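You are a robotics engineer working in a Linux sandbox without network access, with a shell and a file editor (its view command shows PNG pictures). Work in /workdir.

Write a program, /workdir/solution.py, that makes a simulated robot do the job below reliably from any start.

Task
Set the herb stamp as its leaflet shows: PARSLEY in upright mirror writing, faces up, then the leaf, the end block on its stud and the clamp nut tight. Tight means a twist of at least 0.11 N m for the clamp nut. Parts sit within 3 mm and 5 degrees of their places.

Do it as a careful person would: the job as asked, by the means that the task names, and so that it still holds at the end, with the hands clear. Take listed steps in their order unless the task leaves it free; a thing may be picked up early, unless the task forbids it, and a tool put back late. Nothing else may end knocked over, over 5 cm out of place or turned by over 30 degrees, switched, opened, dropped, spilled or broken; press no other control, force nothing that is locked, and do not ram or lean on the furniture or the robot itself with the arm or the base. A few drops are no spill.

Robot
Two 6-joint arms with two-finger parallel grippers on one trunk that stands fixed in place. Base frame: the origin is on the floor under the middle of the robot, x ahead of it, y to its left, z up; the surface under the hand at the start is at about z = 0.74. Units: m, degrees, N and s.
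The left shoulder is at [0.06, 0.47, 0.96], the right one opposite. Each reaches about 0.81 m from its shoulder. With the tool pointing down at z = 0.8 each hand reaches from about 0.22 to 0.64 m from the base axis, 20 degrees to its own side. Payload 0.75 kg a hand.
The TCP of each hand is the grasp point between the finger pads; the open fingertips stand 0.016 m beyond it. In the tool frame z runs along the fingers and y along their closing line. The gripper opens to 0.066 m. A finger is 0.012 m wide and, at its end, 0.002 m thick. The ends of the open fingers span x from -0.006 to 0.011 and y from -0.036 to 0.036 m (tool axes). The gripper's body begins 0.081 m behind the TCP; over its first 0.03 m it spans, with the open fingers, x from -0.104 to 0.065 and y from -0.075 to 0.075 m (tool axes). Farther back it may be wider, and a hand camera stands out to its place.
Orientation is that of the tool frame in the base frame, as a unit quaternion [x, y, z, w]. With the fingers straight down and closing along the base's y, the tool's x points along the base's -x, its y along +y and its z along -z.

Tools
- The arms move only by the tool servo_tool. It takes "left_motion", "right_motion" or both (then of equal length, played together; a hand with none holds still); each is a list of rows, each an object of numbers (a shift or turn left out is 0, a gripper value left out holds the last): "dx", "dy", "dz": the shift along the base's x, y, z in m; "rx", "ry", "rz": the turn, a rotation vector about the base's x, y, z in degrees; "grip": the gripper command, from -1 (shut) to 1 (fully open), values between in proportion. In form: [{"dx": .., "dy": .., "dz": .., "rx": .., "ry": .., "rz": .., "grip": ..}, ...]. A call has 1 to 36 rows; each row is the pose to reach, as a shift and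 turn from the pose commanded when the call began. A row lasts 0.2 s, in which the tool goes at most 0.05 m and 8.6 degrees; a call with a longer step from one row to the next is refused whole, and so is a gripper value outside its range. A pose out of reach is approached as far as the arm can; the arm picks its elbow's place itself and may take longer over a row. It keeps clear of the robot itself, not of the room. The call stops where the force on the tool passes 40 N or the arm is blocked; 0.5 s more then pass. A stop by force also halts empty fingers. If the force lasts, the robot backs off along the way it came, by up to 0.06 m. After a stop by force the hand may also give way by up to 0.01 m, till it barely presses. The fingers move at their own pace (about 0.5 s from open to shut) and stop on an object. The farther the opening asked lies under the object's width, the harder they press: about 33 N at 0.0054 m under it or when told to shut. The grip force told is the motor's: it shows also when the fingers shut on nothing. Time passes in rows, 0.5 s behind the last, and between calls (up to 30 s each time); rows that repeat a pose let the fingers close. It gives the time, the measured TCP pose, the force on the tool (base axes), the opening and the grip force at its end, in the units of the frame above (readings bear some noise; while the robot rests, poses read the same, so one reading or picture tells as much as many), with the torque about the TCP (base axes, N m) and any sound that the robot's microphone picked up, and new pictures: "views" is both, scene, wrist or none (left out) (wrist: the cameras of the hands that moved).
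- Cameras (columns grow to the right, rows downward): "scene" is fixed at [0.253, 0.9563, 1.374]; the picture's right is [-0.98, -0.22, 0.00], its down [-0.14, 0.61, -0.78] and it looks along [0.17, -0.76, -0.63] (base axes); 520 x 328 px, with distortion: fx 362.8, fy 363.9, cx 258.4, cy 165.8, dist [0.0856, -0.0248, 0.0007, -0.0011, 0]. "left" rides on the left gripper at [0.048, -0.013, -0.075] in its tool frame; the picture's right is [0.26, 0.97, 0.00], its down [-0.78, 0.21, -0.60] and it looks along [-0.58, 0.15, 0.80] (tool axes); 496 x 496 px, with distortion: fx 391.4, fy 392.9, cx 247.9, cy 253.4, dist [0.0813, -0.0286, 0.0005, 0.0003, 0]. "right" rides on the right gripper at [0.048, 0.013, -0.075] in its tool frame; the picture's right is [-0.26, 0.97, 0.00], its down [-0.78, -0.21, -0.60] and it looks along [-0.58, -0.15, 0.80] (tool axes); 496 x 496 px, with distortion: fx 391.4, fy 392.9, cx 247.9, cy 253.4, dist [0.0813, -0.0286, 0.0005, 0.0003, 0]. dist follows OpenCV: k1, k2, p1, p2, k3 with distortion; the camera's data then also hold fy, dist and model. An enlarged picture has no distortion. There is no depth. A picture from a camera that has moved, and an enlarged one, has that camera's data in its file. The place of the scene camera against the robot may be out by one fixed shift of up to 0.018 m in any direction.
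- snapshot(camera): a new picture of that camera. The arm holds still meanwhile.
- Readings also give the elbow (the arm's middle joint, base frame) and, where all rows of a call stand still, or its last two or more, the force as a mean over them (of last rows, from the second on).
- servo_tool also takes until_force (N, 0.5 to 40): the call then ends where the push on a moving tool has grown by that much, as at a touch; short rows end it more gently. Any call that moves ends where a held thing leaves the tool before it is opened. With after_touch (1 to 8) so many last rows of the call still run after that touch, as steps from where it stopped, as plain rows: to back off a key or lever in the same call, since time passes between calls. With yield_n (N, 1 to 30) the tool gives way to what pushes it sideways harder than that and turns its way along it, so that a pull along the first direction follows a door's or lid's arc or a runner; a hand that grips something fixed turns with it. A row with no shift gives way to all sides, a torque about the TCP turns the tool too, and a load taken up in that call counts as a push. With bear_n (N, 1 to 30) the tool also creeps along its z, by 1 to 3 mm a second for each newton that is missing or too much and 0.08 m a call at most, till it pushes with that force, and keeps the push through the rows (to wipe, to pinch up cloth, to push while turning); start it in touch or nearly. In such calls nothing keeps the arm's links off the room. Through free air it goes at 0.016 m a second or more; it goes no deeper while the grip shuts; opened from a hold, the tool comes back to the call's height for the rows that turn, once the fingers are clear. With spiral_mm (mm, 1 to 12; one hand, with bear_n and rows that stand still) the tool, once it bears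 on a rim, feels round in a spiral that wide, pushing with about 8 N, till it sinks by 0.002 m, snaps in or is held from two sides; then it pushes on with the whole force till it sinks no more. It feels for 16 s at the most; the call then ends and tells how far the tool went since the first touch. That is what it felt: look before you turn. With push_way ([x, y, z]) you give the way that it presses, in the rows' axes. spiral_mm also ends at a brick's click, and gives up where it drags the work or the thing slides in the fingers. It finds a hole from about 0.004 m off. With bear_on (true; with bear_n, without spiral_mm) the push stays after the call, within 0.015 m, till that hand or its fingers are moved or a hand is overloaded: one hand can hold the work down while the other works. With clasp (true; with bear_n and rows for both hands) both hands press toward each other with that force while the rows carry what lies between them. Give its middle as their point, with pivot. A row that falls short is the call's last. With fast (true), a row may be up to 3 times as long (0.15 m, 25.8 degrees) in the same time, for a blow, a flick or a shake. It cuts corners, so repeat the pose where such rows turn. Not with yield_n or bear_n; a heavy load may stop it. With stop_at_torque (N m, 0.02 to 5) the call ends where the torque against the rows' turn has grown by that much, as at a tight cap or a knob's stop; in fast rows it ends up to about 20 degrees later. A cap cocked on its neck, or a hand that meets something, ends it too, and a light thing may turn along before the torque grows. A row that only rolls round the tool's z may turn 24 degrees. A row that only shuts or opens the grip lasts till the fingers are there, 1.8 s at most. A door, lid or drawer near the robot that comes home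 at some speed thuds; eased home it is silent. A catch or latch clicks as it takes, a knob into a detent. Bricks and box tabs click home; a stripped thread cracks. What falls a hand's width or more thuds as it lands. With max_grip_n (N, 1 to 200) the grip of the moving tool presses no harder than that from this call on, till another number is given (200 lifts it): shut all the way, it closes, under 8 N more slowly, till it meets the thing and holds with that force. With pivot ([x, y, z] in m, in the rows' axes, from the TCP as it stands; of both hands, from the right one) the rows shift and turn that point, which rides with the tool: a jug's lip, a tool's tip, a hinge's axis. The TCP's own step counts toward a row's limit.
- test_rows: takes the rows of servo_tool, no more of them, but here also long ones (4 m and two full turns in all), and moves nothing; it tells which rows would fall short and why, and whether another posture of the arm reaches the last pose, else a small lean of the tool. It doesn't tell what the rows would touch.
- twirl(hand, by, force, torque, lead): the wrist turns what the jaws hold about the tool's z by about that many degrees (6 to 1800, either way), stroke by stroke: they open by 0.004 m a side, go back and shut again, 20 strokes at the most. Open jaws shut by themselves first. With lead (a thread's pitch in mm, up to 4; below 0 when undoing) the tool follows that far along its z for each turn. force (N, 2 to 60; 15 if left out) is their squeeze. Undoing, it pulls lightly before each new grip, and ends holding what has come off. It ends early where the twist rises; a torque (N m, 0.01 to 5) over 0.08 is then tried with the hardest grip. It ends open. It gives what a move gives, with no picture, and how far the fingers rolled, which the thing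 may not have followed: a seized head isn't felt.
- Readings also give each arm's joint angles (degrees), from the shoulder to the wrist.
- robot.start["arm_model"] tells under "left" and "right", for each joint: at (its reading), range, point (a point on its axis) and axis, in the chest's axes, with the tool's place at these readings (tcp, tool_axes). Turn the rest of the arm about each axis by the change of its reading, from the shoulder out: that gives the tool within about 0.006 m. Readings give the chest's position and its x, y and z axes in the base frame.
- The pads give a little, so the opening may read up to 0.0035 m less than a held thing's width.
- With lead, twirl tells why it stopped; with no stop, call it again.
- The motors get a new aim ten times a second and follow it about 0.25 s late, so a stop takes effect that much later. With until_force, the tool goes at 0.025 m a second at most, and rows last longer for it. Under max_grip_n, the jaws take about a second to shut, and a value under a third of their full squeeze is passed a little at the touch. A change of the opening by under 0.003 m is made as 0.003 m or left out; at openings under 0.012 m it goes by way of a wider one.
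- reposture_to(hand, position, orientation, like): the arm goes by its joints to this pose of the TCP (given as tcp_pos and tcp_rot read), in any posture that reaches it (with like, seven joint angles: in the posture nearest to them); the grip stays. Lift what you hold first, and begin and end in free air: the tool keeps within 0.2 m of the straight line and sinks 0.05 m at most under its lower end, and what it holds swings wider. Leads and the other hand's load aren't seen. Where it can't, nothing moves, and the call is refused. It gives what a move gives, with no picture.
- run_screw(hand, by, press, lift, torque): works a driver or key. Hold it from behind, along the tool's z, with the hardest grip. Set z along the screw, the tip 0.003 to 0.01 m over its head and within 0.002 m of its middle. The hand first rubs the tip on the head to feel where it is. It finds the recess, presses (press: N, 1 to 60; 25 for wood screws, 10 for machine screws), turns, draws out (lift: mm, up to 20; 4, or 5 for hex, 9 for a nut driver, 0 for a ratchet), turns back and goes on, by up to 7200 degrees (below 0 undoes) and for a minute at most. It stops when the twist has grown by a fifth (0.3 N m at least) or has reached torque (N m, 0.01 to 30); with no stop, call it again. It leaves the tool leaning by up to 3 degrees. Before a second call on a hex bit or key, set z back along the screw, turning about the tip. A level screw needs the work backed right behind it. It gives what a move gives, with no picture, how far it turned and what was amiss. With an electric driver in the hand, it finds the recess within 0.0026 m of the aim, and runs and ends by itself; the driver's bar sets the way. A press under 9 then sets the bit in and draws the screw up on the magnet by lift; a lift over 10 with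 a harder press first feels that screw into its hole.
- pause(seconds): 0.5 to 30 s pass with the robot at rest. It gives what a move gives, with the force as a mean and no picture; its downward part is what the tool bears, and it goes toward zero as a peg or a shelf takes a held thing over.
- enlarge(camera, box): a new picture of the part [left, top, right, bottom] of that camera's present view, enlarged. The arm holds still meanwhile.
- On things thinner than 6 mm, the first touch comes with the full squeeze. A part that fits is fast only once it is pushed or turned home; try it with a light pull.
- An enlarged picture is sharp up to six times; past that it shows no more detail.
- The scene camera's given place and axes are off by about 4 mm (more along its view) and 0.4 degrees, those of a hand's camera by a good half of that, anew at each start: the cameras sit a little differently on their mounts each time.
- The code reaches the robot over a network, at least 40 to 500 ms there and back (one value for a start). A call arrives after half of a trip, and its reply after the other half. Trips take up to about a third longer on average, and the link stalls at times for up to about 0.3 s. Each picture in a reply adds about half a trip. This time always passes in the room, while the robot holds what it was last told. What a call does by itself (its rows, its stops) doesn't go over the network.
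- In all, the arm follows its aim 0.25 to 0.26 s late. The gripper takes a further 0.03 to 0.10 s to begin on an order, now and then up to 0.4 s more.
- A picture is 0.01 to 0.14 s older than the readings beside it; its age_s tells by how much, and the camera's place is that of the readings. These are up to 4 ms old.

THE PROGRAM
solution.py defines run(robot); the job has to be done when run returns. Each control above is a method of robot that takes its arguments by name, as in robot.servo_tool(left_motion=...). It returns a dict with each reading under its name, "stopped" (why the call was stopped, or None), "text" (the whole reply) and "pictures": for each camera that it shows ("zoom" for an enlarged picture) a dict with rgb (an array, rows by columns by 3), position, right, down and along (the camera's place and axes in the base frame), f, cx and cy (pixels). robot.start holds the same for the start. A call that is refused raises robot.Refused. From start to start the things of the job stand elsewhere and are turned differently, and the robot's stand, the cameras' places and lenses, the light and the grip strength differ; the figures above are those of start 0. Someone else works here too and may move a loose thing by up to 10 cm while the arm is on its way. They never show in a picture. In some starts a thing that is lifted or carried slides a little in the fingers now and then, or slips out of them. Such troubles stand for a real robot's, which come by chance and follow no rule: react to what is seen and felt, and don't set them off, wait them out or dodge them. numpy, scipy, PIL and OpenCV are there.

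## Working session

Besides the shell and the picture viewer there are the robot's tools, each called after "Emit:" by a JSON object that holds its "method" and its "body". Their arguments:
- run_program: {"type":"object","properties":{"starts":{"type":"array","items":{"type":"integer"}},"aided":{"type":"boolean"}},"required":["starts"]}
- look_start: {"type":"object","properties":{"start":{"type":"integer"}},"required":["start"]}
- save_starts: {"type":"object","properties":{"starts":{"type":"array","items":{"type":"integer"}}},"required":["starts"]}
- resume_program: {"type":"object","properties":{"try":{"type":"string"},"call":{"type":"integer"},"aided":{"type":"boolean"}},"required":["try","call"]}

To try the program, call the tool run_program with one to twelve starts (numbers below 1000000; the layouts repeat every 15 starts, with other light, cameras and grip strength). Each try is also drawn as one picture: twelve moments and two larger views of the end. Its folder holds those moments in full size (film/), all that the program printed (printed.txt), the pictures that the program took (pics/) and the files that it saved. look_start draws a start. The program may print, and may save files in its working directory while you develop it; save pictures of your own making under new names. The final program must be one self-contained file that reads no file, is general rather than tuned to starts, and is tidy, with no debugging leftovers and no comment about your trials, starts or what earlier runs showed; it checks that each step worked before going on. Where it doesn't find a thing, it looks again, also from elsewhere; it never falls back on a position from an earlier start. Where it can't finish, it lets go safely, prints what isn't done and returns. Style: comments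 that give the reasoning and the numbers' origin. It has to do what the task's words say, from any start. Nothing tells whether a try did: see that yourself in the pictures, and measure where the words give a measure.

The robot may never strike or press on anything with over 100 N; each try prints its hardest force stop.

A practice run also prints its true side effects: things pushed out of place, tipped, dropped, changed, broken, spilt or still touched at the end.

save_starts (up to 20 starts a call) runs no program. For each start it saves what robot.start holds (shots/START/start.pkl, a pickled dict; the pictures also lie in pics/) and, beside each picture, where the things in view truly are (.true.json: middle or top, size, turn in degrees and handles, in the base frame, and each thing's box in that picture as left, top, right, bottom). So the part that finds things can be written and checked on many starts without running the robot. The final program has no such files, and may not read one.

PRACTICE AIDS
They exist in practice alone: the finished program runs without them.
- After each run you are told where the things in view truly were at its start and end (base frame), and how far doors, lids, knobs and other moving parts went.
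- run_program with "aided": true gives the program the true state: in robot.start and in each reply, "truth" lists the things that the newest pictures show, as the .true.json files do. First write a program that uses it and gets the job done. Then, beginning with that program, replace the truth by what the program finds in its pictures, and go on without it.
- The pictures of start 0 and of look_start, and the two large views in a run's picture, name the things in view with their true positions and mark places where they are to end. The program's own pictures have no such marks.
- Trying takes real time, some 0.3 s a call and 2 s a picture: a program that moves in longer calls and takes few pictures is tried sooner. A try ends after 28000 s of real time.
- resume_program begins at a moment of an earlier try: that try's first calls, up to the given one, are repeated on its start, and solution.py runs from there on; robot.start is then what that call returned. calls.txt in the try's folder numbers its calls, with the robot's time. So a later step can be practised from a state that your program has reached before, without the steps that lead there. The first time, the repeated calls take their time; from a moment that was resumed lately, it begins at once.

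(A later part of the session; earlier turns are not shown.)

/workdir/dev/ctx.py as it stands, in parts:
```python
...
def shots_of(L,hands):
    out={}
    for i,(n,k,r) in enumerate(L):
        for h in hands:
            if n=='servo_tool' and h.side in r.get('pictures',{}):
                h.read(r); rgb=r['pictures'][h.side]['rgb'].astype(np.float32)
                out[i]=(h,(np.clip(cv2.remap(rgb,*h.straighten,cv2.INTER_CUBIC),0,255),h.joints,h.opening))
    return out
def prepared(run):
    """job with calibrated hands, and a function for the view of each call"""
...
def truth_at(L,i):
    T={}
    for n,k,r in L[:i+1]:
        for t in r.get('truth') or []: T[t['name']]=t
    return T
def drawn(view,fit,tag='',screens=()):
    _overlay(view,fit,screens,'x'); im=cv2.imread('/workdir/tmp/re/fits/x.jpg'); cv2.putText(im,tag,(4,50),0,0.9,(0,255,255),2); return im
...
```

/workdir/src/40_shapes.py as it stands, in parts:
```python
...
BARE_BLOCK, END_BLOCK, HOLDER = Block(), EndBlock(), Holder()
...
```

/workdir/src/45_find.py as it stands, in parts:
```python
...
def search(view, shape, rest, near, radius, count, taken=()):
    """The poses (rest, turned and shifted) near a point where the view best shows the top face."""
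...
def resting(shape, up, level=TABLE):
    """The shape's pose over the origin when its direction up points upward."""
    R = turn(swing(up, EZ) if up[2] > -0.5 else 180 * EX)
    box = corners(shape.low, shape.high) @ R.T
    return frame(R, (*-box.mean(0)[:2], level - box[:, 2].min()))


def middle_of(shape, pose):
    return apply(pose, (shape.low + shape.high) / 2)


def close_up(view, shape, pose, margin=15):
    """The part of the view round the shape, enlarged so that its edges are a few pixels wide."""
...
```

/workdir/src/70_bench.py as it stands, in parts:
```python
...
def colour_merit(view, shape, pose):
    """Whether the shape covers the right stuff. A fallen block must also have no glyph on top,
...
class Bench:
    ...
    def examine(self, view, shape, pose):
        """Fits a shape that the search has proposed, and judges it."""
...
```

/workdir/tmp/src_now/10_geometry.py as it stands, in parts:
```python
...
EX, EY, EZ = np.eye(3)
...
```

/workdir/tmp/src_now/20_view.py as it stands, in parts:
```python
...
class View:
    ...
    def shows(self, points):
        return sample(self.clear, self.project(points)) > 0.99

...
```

```bash
cd /workdir/dev; cat > t232.py <<'E'
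from ctx import *
job,L,first,V=prepared('050_start232')
b=job.bench
T=truth_at(L,36)
say(T['S block'] if 'S block' in T else [k for k in T])
p=np.array([471,164,751.])
ims=[]
S=shots_of(L,job.hands)
for i in sorted(S):
    if i>74: break
    v=V(i)
    if not v.shows(p[None]+np.array([[0,0,0],[20,0,0],[-20,0,0],[0,20,0],[0,-20,0]])).all(): continue
    fits=[]
    for up in (EX,EY,-EZ):
        for pose in search(v,BARE_BLOCK,resting(BARE_BLOCK,up),p,40,5,[]):
            f=b.examine(v,BARE_BLOCK,pose); patch=close_up(v,BARE_BLOCK,pose)
            fits.append((f,colour_merit(patch,BARE_BLOCK,f.pose),up))
    fits.sort(key=lambda f:-f[0].merit)
    say(i,'dist',round(np.linalg.norm(v.eye-p)))
    for f,c,up in fits[:3]: say('   ',up,'merit %.2f sup %.2f col %.2f seen %.2f raised %.2f'%(f.merit,f.support,c,f.seen,f.raised),middle_of(BARE_BLOCK,f.pose).round())
    if fits: ims.append(drawn(v,fits[0][0],str(i)))
cv2.imwrite('/workdir/tmp/m.png',np.vstack([np.hstack([cv2.resize(m,(400,400)) for m in (ims+[ims[0]*0]*4)[k:k+4]]) for k in range(0,len(ims),4)]))
E
OMP_NUM_THREADS=1 python t232.py; cat ../src/45_find.py | sed -n 110,202p
```

```text
['stamp holder', 'letter e block', 'letter s block', 'letter a block', 'letter p block', 'leaf block', 'letter y block', 'letter r block', 'letter l block', 'end block', 'clamp nut', 'thumb nut', 'press screw', 'screw holder', 'herb marker', 'letter v block', 'leaflet', 'letter t block', 'letter board', 'bridge bar', 'letter f block', 'letter b block']
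20 dist 367
    [0. 1. 0.] merit 0.67 sup 0.67 col 1.00 seen 1.00 raised 0.01 [471. 165. 754.]
    [-0. -0. -1.] merit 0.65 sup 0.73 col 1.00 seen 1.00 raised 0.03 [465. 165. 764.]
    [1. 0. 0.] merit 0.51 sup 0.51 col 1.00 seen 1.00 raised 0.04 [467. 129. 764.]
58 dist 324
    [-0. -0. -1.] merit 0.76 sup 0.86 col 1.00 seen 1.00 raised -0.02 [474. 164. 750.]
    [0. 1. 0.] merit 0.75 sup 0.75 col 1.00 seen 1.00 raised 0.00 [471. 165. 752.]
    [1. 0. 0.] merit 0.46 sup 0.46 col 0.81 seen 1.00 raised 0.03 [486. 131. 760.]

def edge_field(rgb):
    """The picture's edges, as cosine and sine of twice their direction, at most 1 strong."""
    colour = np.log(blur(rgb, 0.8) + 20) @ CHANNELS
    dx, dy = (cv2.Sobel(colour, -1, *d) / 4 for d in ((1, 0), (0, 1)))
    field = np.dstack([(dx * dx - dy * dy).sum(2), (2 * dx * dy).sum(2)])
    return field / ((dx * dx + dy * dy).sum(2, keepdims=True) + 0.07 ** 2)


def shown_on(view, grid, z):
    """Where the view shows the level z, and steeply enough to be of use."""
    way = unit(view.eye - grid.points(z))
    return cv2.erode(grid.lay(view, view.clear, z), disc(2)) * ramp(way[..., 2], 0.45, 0.6)


def search(view, shape, rest, near, radius, count, taken=()):
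    """The poses (rest, turned and shifted) near a point where the view best shows the top face."""
    edges = shape.edges(apply(inverse(rest), 1e4 * EZ), 0.5)
    points, outward = apply(rest, edges[:, :3]), edges[:, 6:9] @ rest[:3, :3].T
    z = np.median(points[:, 2])
    level = (np.abs(points[:, 2] - z) < 1) & (edges[:, 9] != HOLE)
    points, outward = points[level] * (1, 1, 0), outward[level]
    reach = np.linalg.norm(points, axis=1).max()
    rough = around(near, radius + reach + 8, 0.2)
    shown = rough.xy[shown_on(view, rough, z) > 0.3]
    if len(shown) < 20:
        return []
    grid = Grid(shown.min(0) - 15, shown.max(0) + 15, 0.7 if reach < 50 else 0.4)
    # The top has its outline's edges, is of the right stuff, and is plain within.
    field = edge_field(grid.lay(view, view.rgb, z))
    fill = 0.4 * (grid.lay(view, view.map(shape.stuff), z) - 1) - 0.4 * np.linalg.norm(field, axis=2)
    maps = cv2.split(np.dstack([field, fill + 0.15]) * shown_on(view, grid, z)[..., None])
    half, scores = int(reach * grid.scale) + 2, []
    yaws = np.arange(0, shape.symmetry, np.degrees(2.5 / grid.scale / reach))
    for yaw in yaws:
        cells = np.round((points @ turn(EZ * yaw).T)[:, :2] * grid.scale).astype(np.int32) + half
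        angle = 2 * (np.arctan2(outward[:, 1], outward[:, 0]) + np.radians(yaw))
        cosine, sine, inside = np.zeros((3, 2 * half + 1, 2 * half + 1), np.float32)
        np.add.at(cosine, (cells[:, 1], cells[:, 0]), np.cos(angle) / len(cells))
        np.add.at(sine, (cells[:, 1], cells[:, 0]), np.sin(angle) / len(cells))
        paint(inside, cells, 1)
        inside = cv2.erode(inside, disc(2))
        scores.append(sum(cv2.filter2D(image, -1, kernel, borderType=cv2.BORDER_CONSTANT)
                          for image, kernel in zip(maps, (cosine, sine, inside / inside.sum()))))
    best, turns, found = np.max(scores, 0), np.argmax(scores, 0), []
    best[np.linalg.norm(grid.xy - near[:2], axis=2) > radius] = 0
    for point in taken:
        best[np.linalg.norm(grid.xy - point[:2], axis=2) < 18] = 0
    while len(found) < count and best.max() > 0.2:
        cell = np.unravel_index(best.argmax(), best.shape)
        found.append(frame(turn(EZ * yaws[turns[cell]]), (*grid.xy[cell], 0)) @ rest)
        best[np.linalg.norm(grid.xy - grid.xy[cell], axis=2) < 6] = 0
    return found


def resting(shape, up, level=TABLE):
    """The shape's pose over the origin when its direction up points upward."""
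    R = turn(swing(up, EZ) if up[2] > -0.5 else 180 * EX)
    box = corners(shape.low, shape.high) @ R.T
    return frame(R, (*-box.mean(0)[:2], level - box[:, 2].min()))


def middle_of(shape, pose):
    return apply(pose, (shape.low + shape.high) / 2)


def close_up(view, shape, pose, margin=15):
    """The part of the view round the shape, enlarged so that its edges are a few pixels wide."""
    middle = middle_of(shape, pose)
    if shape is HOLDER:
        return view
    return view.patch(middle, np.linalg.norm(shape.high - shape.low) / 2 + margin,
                      np.clip(1.5 * view.scale_at(middle), 1.5, 4.5))


def track(view, shape, pose, slack, radius, screens=()):
    """The best fit of a shape that may have shifted by up to radius from that pose."""
    patch, middle = close_up(view, shape, pose, radius + 8), middle_of(shape, pose)
    edges, _ = seen_edges(patch, shape, pose, 1.5 * shape.step, screens)
    starts = [pose]
    if len(edges) >= 12:
        points, _, normal = edges_in_picture(patch, pose, edges)
        twice = np.c_[normal[:, 0] ** 2 - normal[:, 1] ** 2, 2 * normal.prod(1)]
        field = blur(edge_field(patch.rgb) * patch.clear[..., None], 1.5)
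        across = turn(swing(view.pose[:3, 2], middle - view.eye)) @ view.pose[:3, :2]
        shifts = around((0, 0), radius, 1.6).xy.reshape(-1, 2) @ across.T
        scores = (sample(field, patch.project(points + shifts[:, None])) * twice).sum((1, 2))
        for _ in range(3):
            best = shifts[scores.argmax()]
            scores[np.linalg.norm(shifts - best, axis=1) < 2.5] = -np.inf
            starts.append(shift(*best) @ pose)
    fits = [fit_shape(patch, shape, start, slack, pose, screens=screens) for start in starts]
    return max(fits, key=lambda fit: (fit.borne_out, fit.support * min(fit.seen, 0.5 + 0.2 * fit.seen)))
```

View /workdir/tmp/m.png

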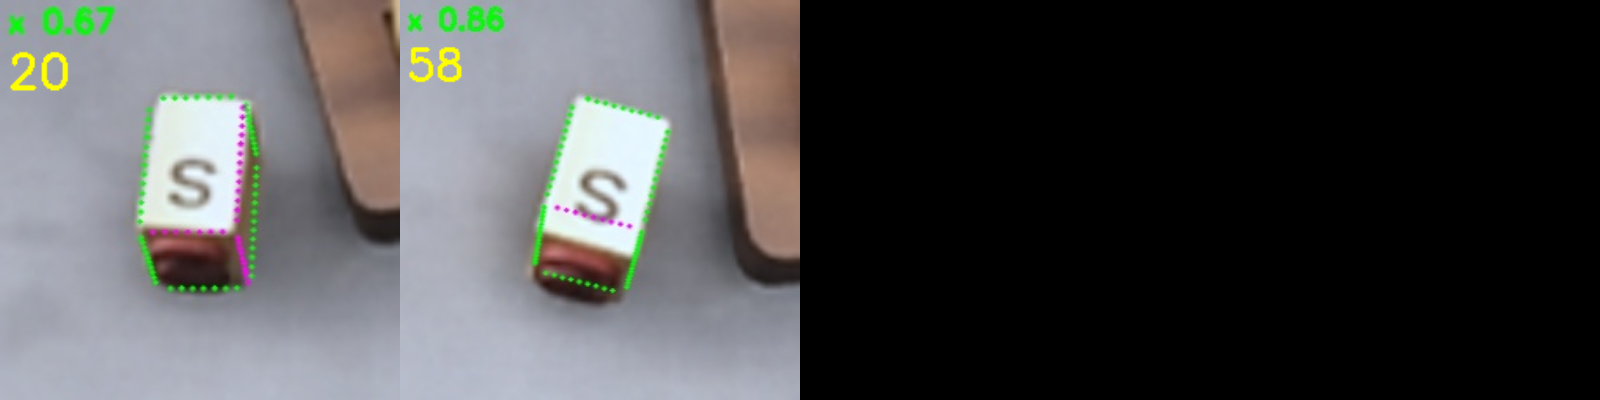

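```bash
cd /workdir; cat src/80_plan.py; grep -n "PRINT\|found\|survey\| S " runs/050_start232/trace.txt | cut -c1-150
```

```text
# ---------------------------------------------------------------------------------------------
# Planning: how to take a thing, and where to bring it. Costs are rough, in millimetres of way.
# ---------------------------------------------------------------------------------------------

# With the fingers straight down, an arm works well between these distances from its shoulder.
NEAR, FAR = 280.0, 560.0
# By test_rows, the robot keeps the gripper out of its stand, a beam that reaches to this x and z.
# The hand is free to turn any way from FRONT on.
STAND, FRONT = np.array([176.0, 845.0]), 265.0
# Leant farther than this, the gripper's body meets the table before the fingers do.
LEANS = (-46, 58)
# The middle of the table in front of the robot, a radius that takes in what the arms reach well,
# and one that takes in all that they can reach.
MIDDLE, MOST, WHOLE = np.array([520.0, 90.0, TABLE]), 610.0, 820.0
# The point between the pads that goes over a thing's middle. It lies toward the pads' far edge,
# so that they don't stand out beyond a block, on the side where its neighbour will be.
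PAD = np.array([0.5, 0.0, 10.0])
# The gripper's underside, from the task and the scene camera: its rail and its motor housing,
# and the camera, whose middle is 13 mm to one side.
BODY = np.array([*itertools.product((-30, 30), range(-75, 76, 15), (-81,)),
                 *itertools.product(range(-112, -59, 13), (-25, -12, 0, 12, 25), (-88,))], float)
CAMERA = np.array([*itertools.product((32, 48, 65), (-13, 0, 13), (-76, -90))], float)
FINGER = np.array([tip + length * back for length in (0, 8, 16, 28, 45, 70)
                   for tip, back in ((TIP_FAR, BACK_FAR * (1, 4, 1)), (TIP_OUTER, BACK_NEAR))])


def leaning(position, yaw, lean):
    """The tool leant about its closing line; above 0 the fingers point where the camera looks."""
    return tool(position, yaw, turn(EZ * yaw) @ (0, -lean, 0))


def beyond_reach(hand, xy, margin=0.0):
    """How far the points lie outside the ring in which the hand works well."""
    out = np.linalg.norm(xy - hand.shoulder[:2], axis=-1)
    return (np.maximum(out - FAR + margin, 0) + np.maximum(NEAR + margin - out, 0)
            + np.maximum(FRONT + margin - xy[..., 0], 0))


def awkwardness(hand, xy, yaw, margin=0.0):
    """How far a holder that lies so is from where the hand can fill it."""
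    along = np.stack([np.cos(np.radians(yaw)), np.sin(np.radians(yaw))], -1)
    total = 0
    for x in (HOLDER.stud_x, 0, HOLDER.channel_x1):
        out = xy + x * along - hand.shoulder[:2]
        roll = np.abs(wrap(yaw - np.degrees(np.arctan2(out[..., 1], out[..., 0]))))
        total = np.maximum(total, beyond_reach(hand, xy + x * along, margin)
                           + 3 * np.maximum(roll - JOINT_HIGH[5] + 12 + margin / 2, 0))
    return total


class Grasp:
    """A way to take a thing. The closing line is level, and skew to the faces by some degrees,
    by which the thing turns as the fingers shut. It may be shifted along the thing, or fall
    short of its middle. The fingertips stay above the ground."""

    def __init__(self, thing, ground, hand, face, skew, lean, along, short):
        yaw, self.width = face
        self.hand, self.skew, self.lean, self.along = hand, skew, lean, along
        self.opening = min(self.width + 18 + 0.3 * abs(skew), FULL_OPENING)
        heights = thing.box()[:, 2]
        # A tall thing is taken by its upper 18 mm, a low one as deep as the table allows.
        depth = max(heights.max() - 18, heights.min() + (5.0 if thing.shape is END_BLOCK else 2.5), ground + 3)
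        poses = []
        for T in (leaning((0, 0, 0), yaw + skew, lean), leaning((0, 0, 0), yaw, lean)):
            T[:2, 3] = (thing.middle + along * thing.pose[:3, 0] - apply(T, PAD + short * EZ))[:2]
            T[2, 3] = depth - apply(T, [TIP_FAR, TIP_NEAR])[:, 2].min()
            poses.append(T)
        self.approach, self.hold = inverse(thing.pose) @ poses[0], inverse(poses[1]) @ thing.pose
        self.cost = 1.5 * abs(lean) + 3.0 * abs(skew) + 15 * short

    def pose(self, thing):
        return thing.pose @ self.approach


class Planner:
    def __init__(self, bench, hands):
        self.bench, self.hands = bench, hands
        # Spots that seemed free and were not, and the tool's poses in grasps that failed.
        self.taken, self.failed = [], []

    @staticmethod
    def lookouts(near, radius, height, hands):
        """A few hands and poses at that height, whose views cover the table round a point."""
        cells = Grid((220, -740), (800, 900), 0.05).points(TABLE + 15).reshape(-1, 3)
        cells = cells[np.linalg.norm((cells - near)[:, :2], axis=1) < radius]
        cells = cells[np.min([np.linalg.norm((cells - hand.shoulder)[:, :2], axis=1) for hand in hands], 0) < 745]
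        choices, covers = [], []
        for hand in hands:
            clear = cv2.erode(hand.clear_of_fingers(FULL_OPENING), disc(25), borderValue=0)
            for bearing, out, roll, lean in itertools.product(range(-90, 91, 10), range(240, 600, 50),
                                                              range(-50, 51, 25), (-20, -5, 10)):
                T = leaning(hand.shoulder * (1, 1, 0) + turn(EZ * bearing) @ (out, 0, height), bearing + roll, lean)
                if 240 < T[0, 3] < 600 and flat_distance(T[:3, 3], near) < radius + 250 and hand.spare(T) > 3:
                    view = View(None, hand.f, hand.centre, T @ hand.mount, clear)
                    far = np.linalg.norm(cells - view.eye, axis=1)
                    choices.append((hand, T))
                    covers.append(view.shows(cells) & (far < 430) & (view.eye[2] - cells[:, 2] > 0.7 * far))
        covers, chosen = np.array(covers), []
        while choices and covers.sum(1).max() >= 8:
            best = covers.sum(1).argmax()
            chosen.append(choices[best])
            covers = covers & ~covers[best]
        # The right hand goes first, and each works from the middle toward its own side.
        return sorted(chosen, key=lambda pair: (pair[0].shoulder[1], pair[1][1, 3] * pair[0].shoulder[1]))

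    def obstacles(self, *but):
        """How high the table is built over: with a margin of 2 mm, and with one of 12 mm."""
        heights = self.bench.floor.heights(self.bench.known(*but))
        return [cv2.dilate((heights > 0) * (TABLE + heights + above), disc(cells))
                for cells, above in ((1, 3), (6, 9))]

    def strain(self, hand, poses, opening, heights):
        """The cost of tight joints and of a gripper close to things; infinite if impossible."""
        spare = hand.spare(poses[0])
        if spare < 1.5 or (spare := min(hand.spare(T) for T in poses)) < 1.5:
            return np.inf
        body, fingers = (np.vstack([apply(T, part) for T in poses]) for part in (
            np.vstack([BODY, CAMERA + hand.mount[1, 3] * EY]), np.vstack(on_both_fingers(FINGER, opening))))
        as_read = hand.forward(hand.backward(poses[0]) - hand.offsets) @ inverse(poses[0])
        whole = apply(as_read, np.vstack([body, body - 50 * poses[0][:3, 2], fingers]))
        if body[:, 2].min() < TABLE + 8 or (whole[:, ::2] < STAND + 5).all(1).any():
            return np.inf
        # The camera guides the fingers, but the body goes blind, so it needs the wider margin.
        grazed, hit, near = (np.maximum(sample(built, Floor.grid.cells(points)) - points[:, 2], 0) for points, built in
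                             ((fingers, heights[0]), (body, heights[0]), (body, heights[1])))
        failures = sum(np.linalg.norm(T[:3, 3] - poses[0][:3, 3]) < 15 and
                       angle_between(T[:3, :3] @ (1, 0, 1), poses[0][:3, :3] @ (1, 0, 1)) < 12 for T in self.failed)
        return (8 * max(12 - spare, 0) + 40 * max(6 - spare, 0) + 15 * grazed.max() + 0.3 * grazed.sum()
                + 100 * hit.max() + 15 * near.max() + 100 * failures ** 3)

    def grasps(self, thing, hands, faces, skews=(0,), leans=(0,), alongs=(0,), shorts=(0,), heights=None):
        """The possible grasps, cheapest first. faces are pairs of the camera's yaw and the width."""
        heights, found = heights or self.obstacles(thing), []
        hands = [hand for hand in hands if flat_distance(hand.shoulder, thing.middle) < 770 + max(alongs)]
        ground = self.bench.holder.box()[:, 2].max() if self.bench.at_holder(thing, -6) else -np.inf
        for choices in itertools.product(hands, faces, skews, leans, alongs, shorts):
            grasp = Grasp(thing, ground, *choices)
            T = grasp.pose(thing)
            grasp.cost += self.strain(grasp.hand, [T, backed(T, 20), backed(T, 50), shift(z=LIFT) @ T],
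                                      grasp.opening, heights)
            found.append(grasp)
        return sorted((grasp for grasp in found if grasp.cost < np.inf), key=lambda grasp: grasp.cost)

    @staticmethod
    def faces(thing, axes):
        """The yaws at which the fingers close along one of these axes of the thing."""
        if thing.shape is NUT:
            return [(yaw, 2 * NUT.radius) for yaw in range(0, 360, 15)]
        size = thing.shape.high - thing.shape.low
        return [(heading(thing.pose[:3, k]) + side, size[k]) for k in axes for side in (-90, 90)
                if abs(thing.pose[2, k]) < 0.5]

    def setting_grasp(self, thing, hand, heights=None):
        """The grasp in which a part can be set: straight down, the camera toward the P's end.
        None if it is better to shift the part first."""
        faces = self.faces(thing, [1])[:None if thing.shape is NUT else 1] * int(thing.plumb)
        return next((grasp for grasp in self.grasps(thing, [hand], faces, heights=heights) if grasp.cost < 150), None)

    def spots(self, thing, setter, keep_off):
        """Places on the table where the thing may be put down for the setter, and their costs."""
        cells = Floor.grid.xy[::8, ::8].reshape(-1, 2)
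        room = self.bench.floor.room(self.bench.known(thing))[::8, ::8].ravel()
        for point in (*keep_off, *self.taken, *(T[:2, 3] for T in self.failed)):
            room = np.minimum(room, np.linalg.norm(cells - point, axis=1) - HOLDER.half_width)
        room = room - np.linalg.norm((thing.shape.high - thing.shape.low)[:2]) / 2
        # The table is known to be there only between the things that lie on it.
        span = [other.middle[1] for other in self.bench.known(*self.bench.thumb_nuts)]
        good = (room > 10) & (cells[:, 0] > FRONT) & (cells[:, 1] > min(span) - 60) & (cells[:, 1] < max(span) - 20)
        cost = (6 * beyond_reach(setter, cells, 15) + 4 * np.maximum(35 - room, 0)
                + 0.3 * np.linalg.norm(cells - thing.middle[:2], axis=1))
        return cells[good], cost[good]

    @staticmethod
    def rightings(thing, grasp):
        """Turns about the closing line that stand the thing up, and their costs. The last few
        degrees can be left out: a block tips over only from 31 degrees on."""
        if thing.upright:
            return [(0, 0)]
        # A thing on its face takes two quarter turns; one that is held by its ends can't be turned up.
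        up = turn(EY * -grasp.lean) @ grasp.hold[:3, 2]
        needed = () if abs(up[1]) > 0.7 else (-90, 90) if abs(up[2]) > 0.7 else (heading((-up[2], -up[0])),)
        return [(angle - np.sign(angle) * short, 4 * short) for angle in needed for short in (0, 6, 12)]

    def can_stand_up(self, thing, heights):
        """Whether there is room round a lying thing for the steep lean that this takes."""
        return any(LEANS[0] < grasp.lean + angle < LEANS[1] and grasp.cost < 250
                   for grasp in self.grasps(thing, self.hands, self.faces(thing, (0, 1)), leans=(-35, 45), heights=heights)
                   for angle, _ in self.rightings(thing, grasp))

    def ferrying(self, thing, setter, keep_off=(), held=None):
        """The grasp and the tool's last pose that best bring a thing upright to the setter, or
        else lay it so that it can be stood up next. held is a grasp that it is in already."""
        skews = (0,) if thing.shape is NUT else (0, -9, 9, -18, 18)
        # At the very end of the arm's reach, a thing is taken with the fingertips, by whichever faces.
        grasps = [held] if held else (
            self.grasps(thing, self.hands, self.faces(thing, (0, 1)), skews, range(-45, 56, 5))
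            or self.grasps(thing, self.hands, self.faces(thing, (0, 1, 2)), range(-30, 31, 5), range(42, 58, 3),
                           shorts=(0, 3, 6)))
        spots = self.spots(thing, setter, keep_off)
        for turns in (self.rightings, lambda *_: [(0, 0)]):
            ways = [(grasp.cost + extra + 30 * (grasp.hand is not setter), grasp, grasp.lean + angle)
                    for grasp in grasps for angle, extra in turns(thing, grasp)
                    if LEANS[0] < grasp.lean + angle < LEANS[1]]
            best = (np.inf, None, None)
            for way in sorted(ways, key=lambda way: way[0])[:24]:
                best = self.placing(thing, setter, *way, *spots, best)
            if best[1]:
                break
        return best[1:]

    def placing(self, thing, setter, base, grasp, lean, cells, costs, best):
        """Improves on the best (cost, grasp, last pose) by putting the thing down at that lean."""
        hand, heights, moved = grasp.hand, self.obstacles(thing), Thing(thing.shape)
        start = shift(z=LIFT) @ grasp.pose(thing)
        within = np.linalg.norm(cells - hand.shoulder[:2], axis=1) < 590 + HAND * np.sin(np.radians(abs(lean)))
        # All of the best spots are tried, and ever fewer of the worse ones.
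        order = np.flatnonzero(within)[np.argsort(costs[within])]
        ranks = np.unique(np.geomspace(1, len(order) + 1, 90, endpoint=False).astype(int))[:len(order)]
        for k, yaw in itertools.product(order[ranks - 1], range(0, 360, 20)):
            cost = base + costs[k] + 0.1 * abs(wrap(yaw - yaw_of(start)))
            if cost >= best[0]:
                continue
            end = standing_at(thing.shape, leaning((0, 0, 0), yaw, lean) @ grasp.hold, cells[k])
            T, bearing = end @ inverse(grasp.hold), setter.bearing(cells[k])
            if end[2, 2] < 0.7:
                # A lying block is easiest to stand up when its face is toward the shoulder.
                cost += abs(wrap(heading(-end[:3, 2]) - bearing))
            cost += self.strain(hand, [T, backed(T, 25), backed(T, HOVER), shift(z=LIFT) @ T], grasp.opening, heights)
            if cost < best[0] and end[2, 2] > 0.7 and thing.shape is not NUT:
                moved.pose = frame(turn(EZ * heading(end[:3, 0])), (*cells[k], TABLE))
                setting = self.setting_grasp(moved, setter, heights)
                cost += 2 * setting.cost if setting else 400
            elif cost < best[0] and end[2, 2] < 0.7:
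                moved.pose = end
                cost += 0 if self.can_stand_up(moved, heights) else 400
            if cost < best[0] and hand.passable(start, shift(z=LIFT) @ T):
                best = (cost, grasp, T)
        return best

    def dragging(self, setter):
        """The best grasp and path to bring the holder toward where the setter can fill it, and
        the parts that lie in the way."""
        holder = self.bench.holder
        xy, yaw = holder.pose[:2, 3], heading(holder.pose[:3, 0])
        steps = np.arange(-320, 321, 16.0)
        moves = np.array(list(itertools.product(steps, steps, range(-60, 61, 12))))
        # A move has to bring the holder all the way, or else a good deal closer.
        left = awkwardness(setter, xy + moves[:, :2], yaw + moves[:, 2], 15)
        cost = np.linalg.norm(moves * (1, 1, 1.5), axis=1) + 10 * left + 200 * (left > 10)
        cost[left > max(awkwardness(setter, xy, yaw) - 30, 10)] = np.inf
        moves, cost = moves[np.argsort(cost)[:4000]], np.sort(cost)[:4000]
        # Points along the holder's middle line, for each move and each stage of it.
        stages = np.r_[xy, yaw] + moves[:, None] * np.linspace(0, 1, 13)[:, None]
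        along = np.stack([np.cos(np.radians(stages[..., 2])), np.sin(np.radians(stages[..., 2]))], -1)
        swept = stages[:, :, None, :2] + np.linspace(-90, 90, 10)[:, None] * along[:, :, None]
        loose = [part for part in self.bench.parts if part.pose is not None and not part.in_place]
        room = self.bench.floor.room(self.bench.known(holder, *self.bench.parts))
        lack = np.maximum(HOLDER.half_width + 8 - sample(room, Floor.grid.cells(swept)), 0)
        cost = cost + 60 * (lack.max((1, 2)) - lack[0, 0].max()) + 10 * lack[:, -1].max(1)
        blocking = []
        for part in loose:
            gaps = np.linalg.norm(swept[..., None, :] - np.vstack([part.box()[::2, :2], part.middle[:2]]), axis=-1).min((2, 3))
            blocking.append(gaps.min(1) < np.minimum(HOLDER.half_width + 10, gaps[:, 0] - 1))
            cost = cost + 160 * blocking[-1]
        grasps = self.grasps(holder, self.hands, self.faces(holder, [1]), (0,), range(-20, 51, 10),
                             (-55, -25, 0, 30, 60, 88))
        heights, best = self.obstacles(holder, *self.bench.parts), (np.inf, None, None, None)
        for k in np.argsort(cost)[:1500]:
            path = [frame(turn(EZ * stage[2]), (*stage[:2], holder.pose[2, 3])) for stage in stages[k]]
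            sideways = abs(unit(moves[k, :2]) @ holder.pose[:2, 1]) + abs(moves[k, 2]) / 60
            for grasp in grasps[:40]:
                # Taken far from its middle and pulled sideways, the holder prises the fingers open.
                total = cost[k] + grasp.cost + (0.2 + 1.5 * sideways) * abs(grasp.along)
                if total < best[0] and grasp.hand.spare(path[-1] @ inverse(grasp.hold)) > 1.5:
                    tools = [pose @ inverse(grasp.hold) for pose in path[::3]]
                    total += self.strain(grasp.hand, tools + [backed(tools[-1], 55)], grasp.width, heights)
                    if total < best[0] and grasp.hand.passable(*tools):
                        best = (total, grasp, path, [part for part, blocks in zip(loose, blocking) if blocks[k]])
        return best


def standing_at(shape, pose, xy, level=TABLE):
    """The pose, shifted so that the shape's middle is over xy and its lowest corner at that level."""
    low = apply(pose, corners(shape.low, shape.high))[:, 2].min()
    return shift(*(xy - middle_of(shape, pose)[:2]), level - low) @ pose
1:   0  survey 980.00 610.00
34:  36  S None  true [471 164 751] y70 t90
42:  36   PRINT Looking for the S
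43:  36    survey 955.00 610.00
68:  74    S [254.6 401.6 782.9] y-10 up-0.0 true [471 164 751] y70 t90
75:  74  found S [257.3 416.2 782.9|90.0 0.0 -10.4] true [471 164 751] y70 t90
286: 177  take S grasp(left w17 lean-25 skew0 along0 cost38)
290: 182 PRINT Trouble: the S is not where it was
293: 182   PRINT Looking for the S
302: 196    survey 955.00 610.00
334: 234    S [254.1 402.9 787.4] y-10 up-0.0 true [471 164 751] y70 t90
341: 234  found S [256.7 417.5 787.4|90.0 0.0 -10.0] true [471 164 751] y70 t90
354: 238  take S grasp(left w17 lean-35 skew18 along0 cost106)
358: 243 PRINT Trouble: the S is not where it was
361: 243   PRINT Looking for the S
370: 257    survey 955.00 610.00
402: 295    S [254.7 402.8 785.7] y-10 up-0.0 true [471 164 751] y70 t90
409: 295  found S [257.4 417.5 785.7|90.0 0.0 -10.3] true [471 164 751] y70 t90
422: 299  take S grasp(left w17 lean40 skew18 along0 cost130)
426: 305 PRINT Trouble: the S is not where it was
429: 305   PRINT Looking for the S
438: 320    survey 955.00 610.00
470: 358    S None  true [471 164 751] y70 t90
477: 358    survey 995.00 820.00
518: 409    S None  true [471 164 751] y70 t90
525: 409 PRINT Not done, as the S is nowhere to be seen. Still to be set: S, L, E, Y, leaf, end block, clamp nut
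529: 411 PRINT calls 412 sim 1309 real 984 cpu 307
```

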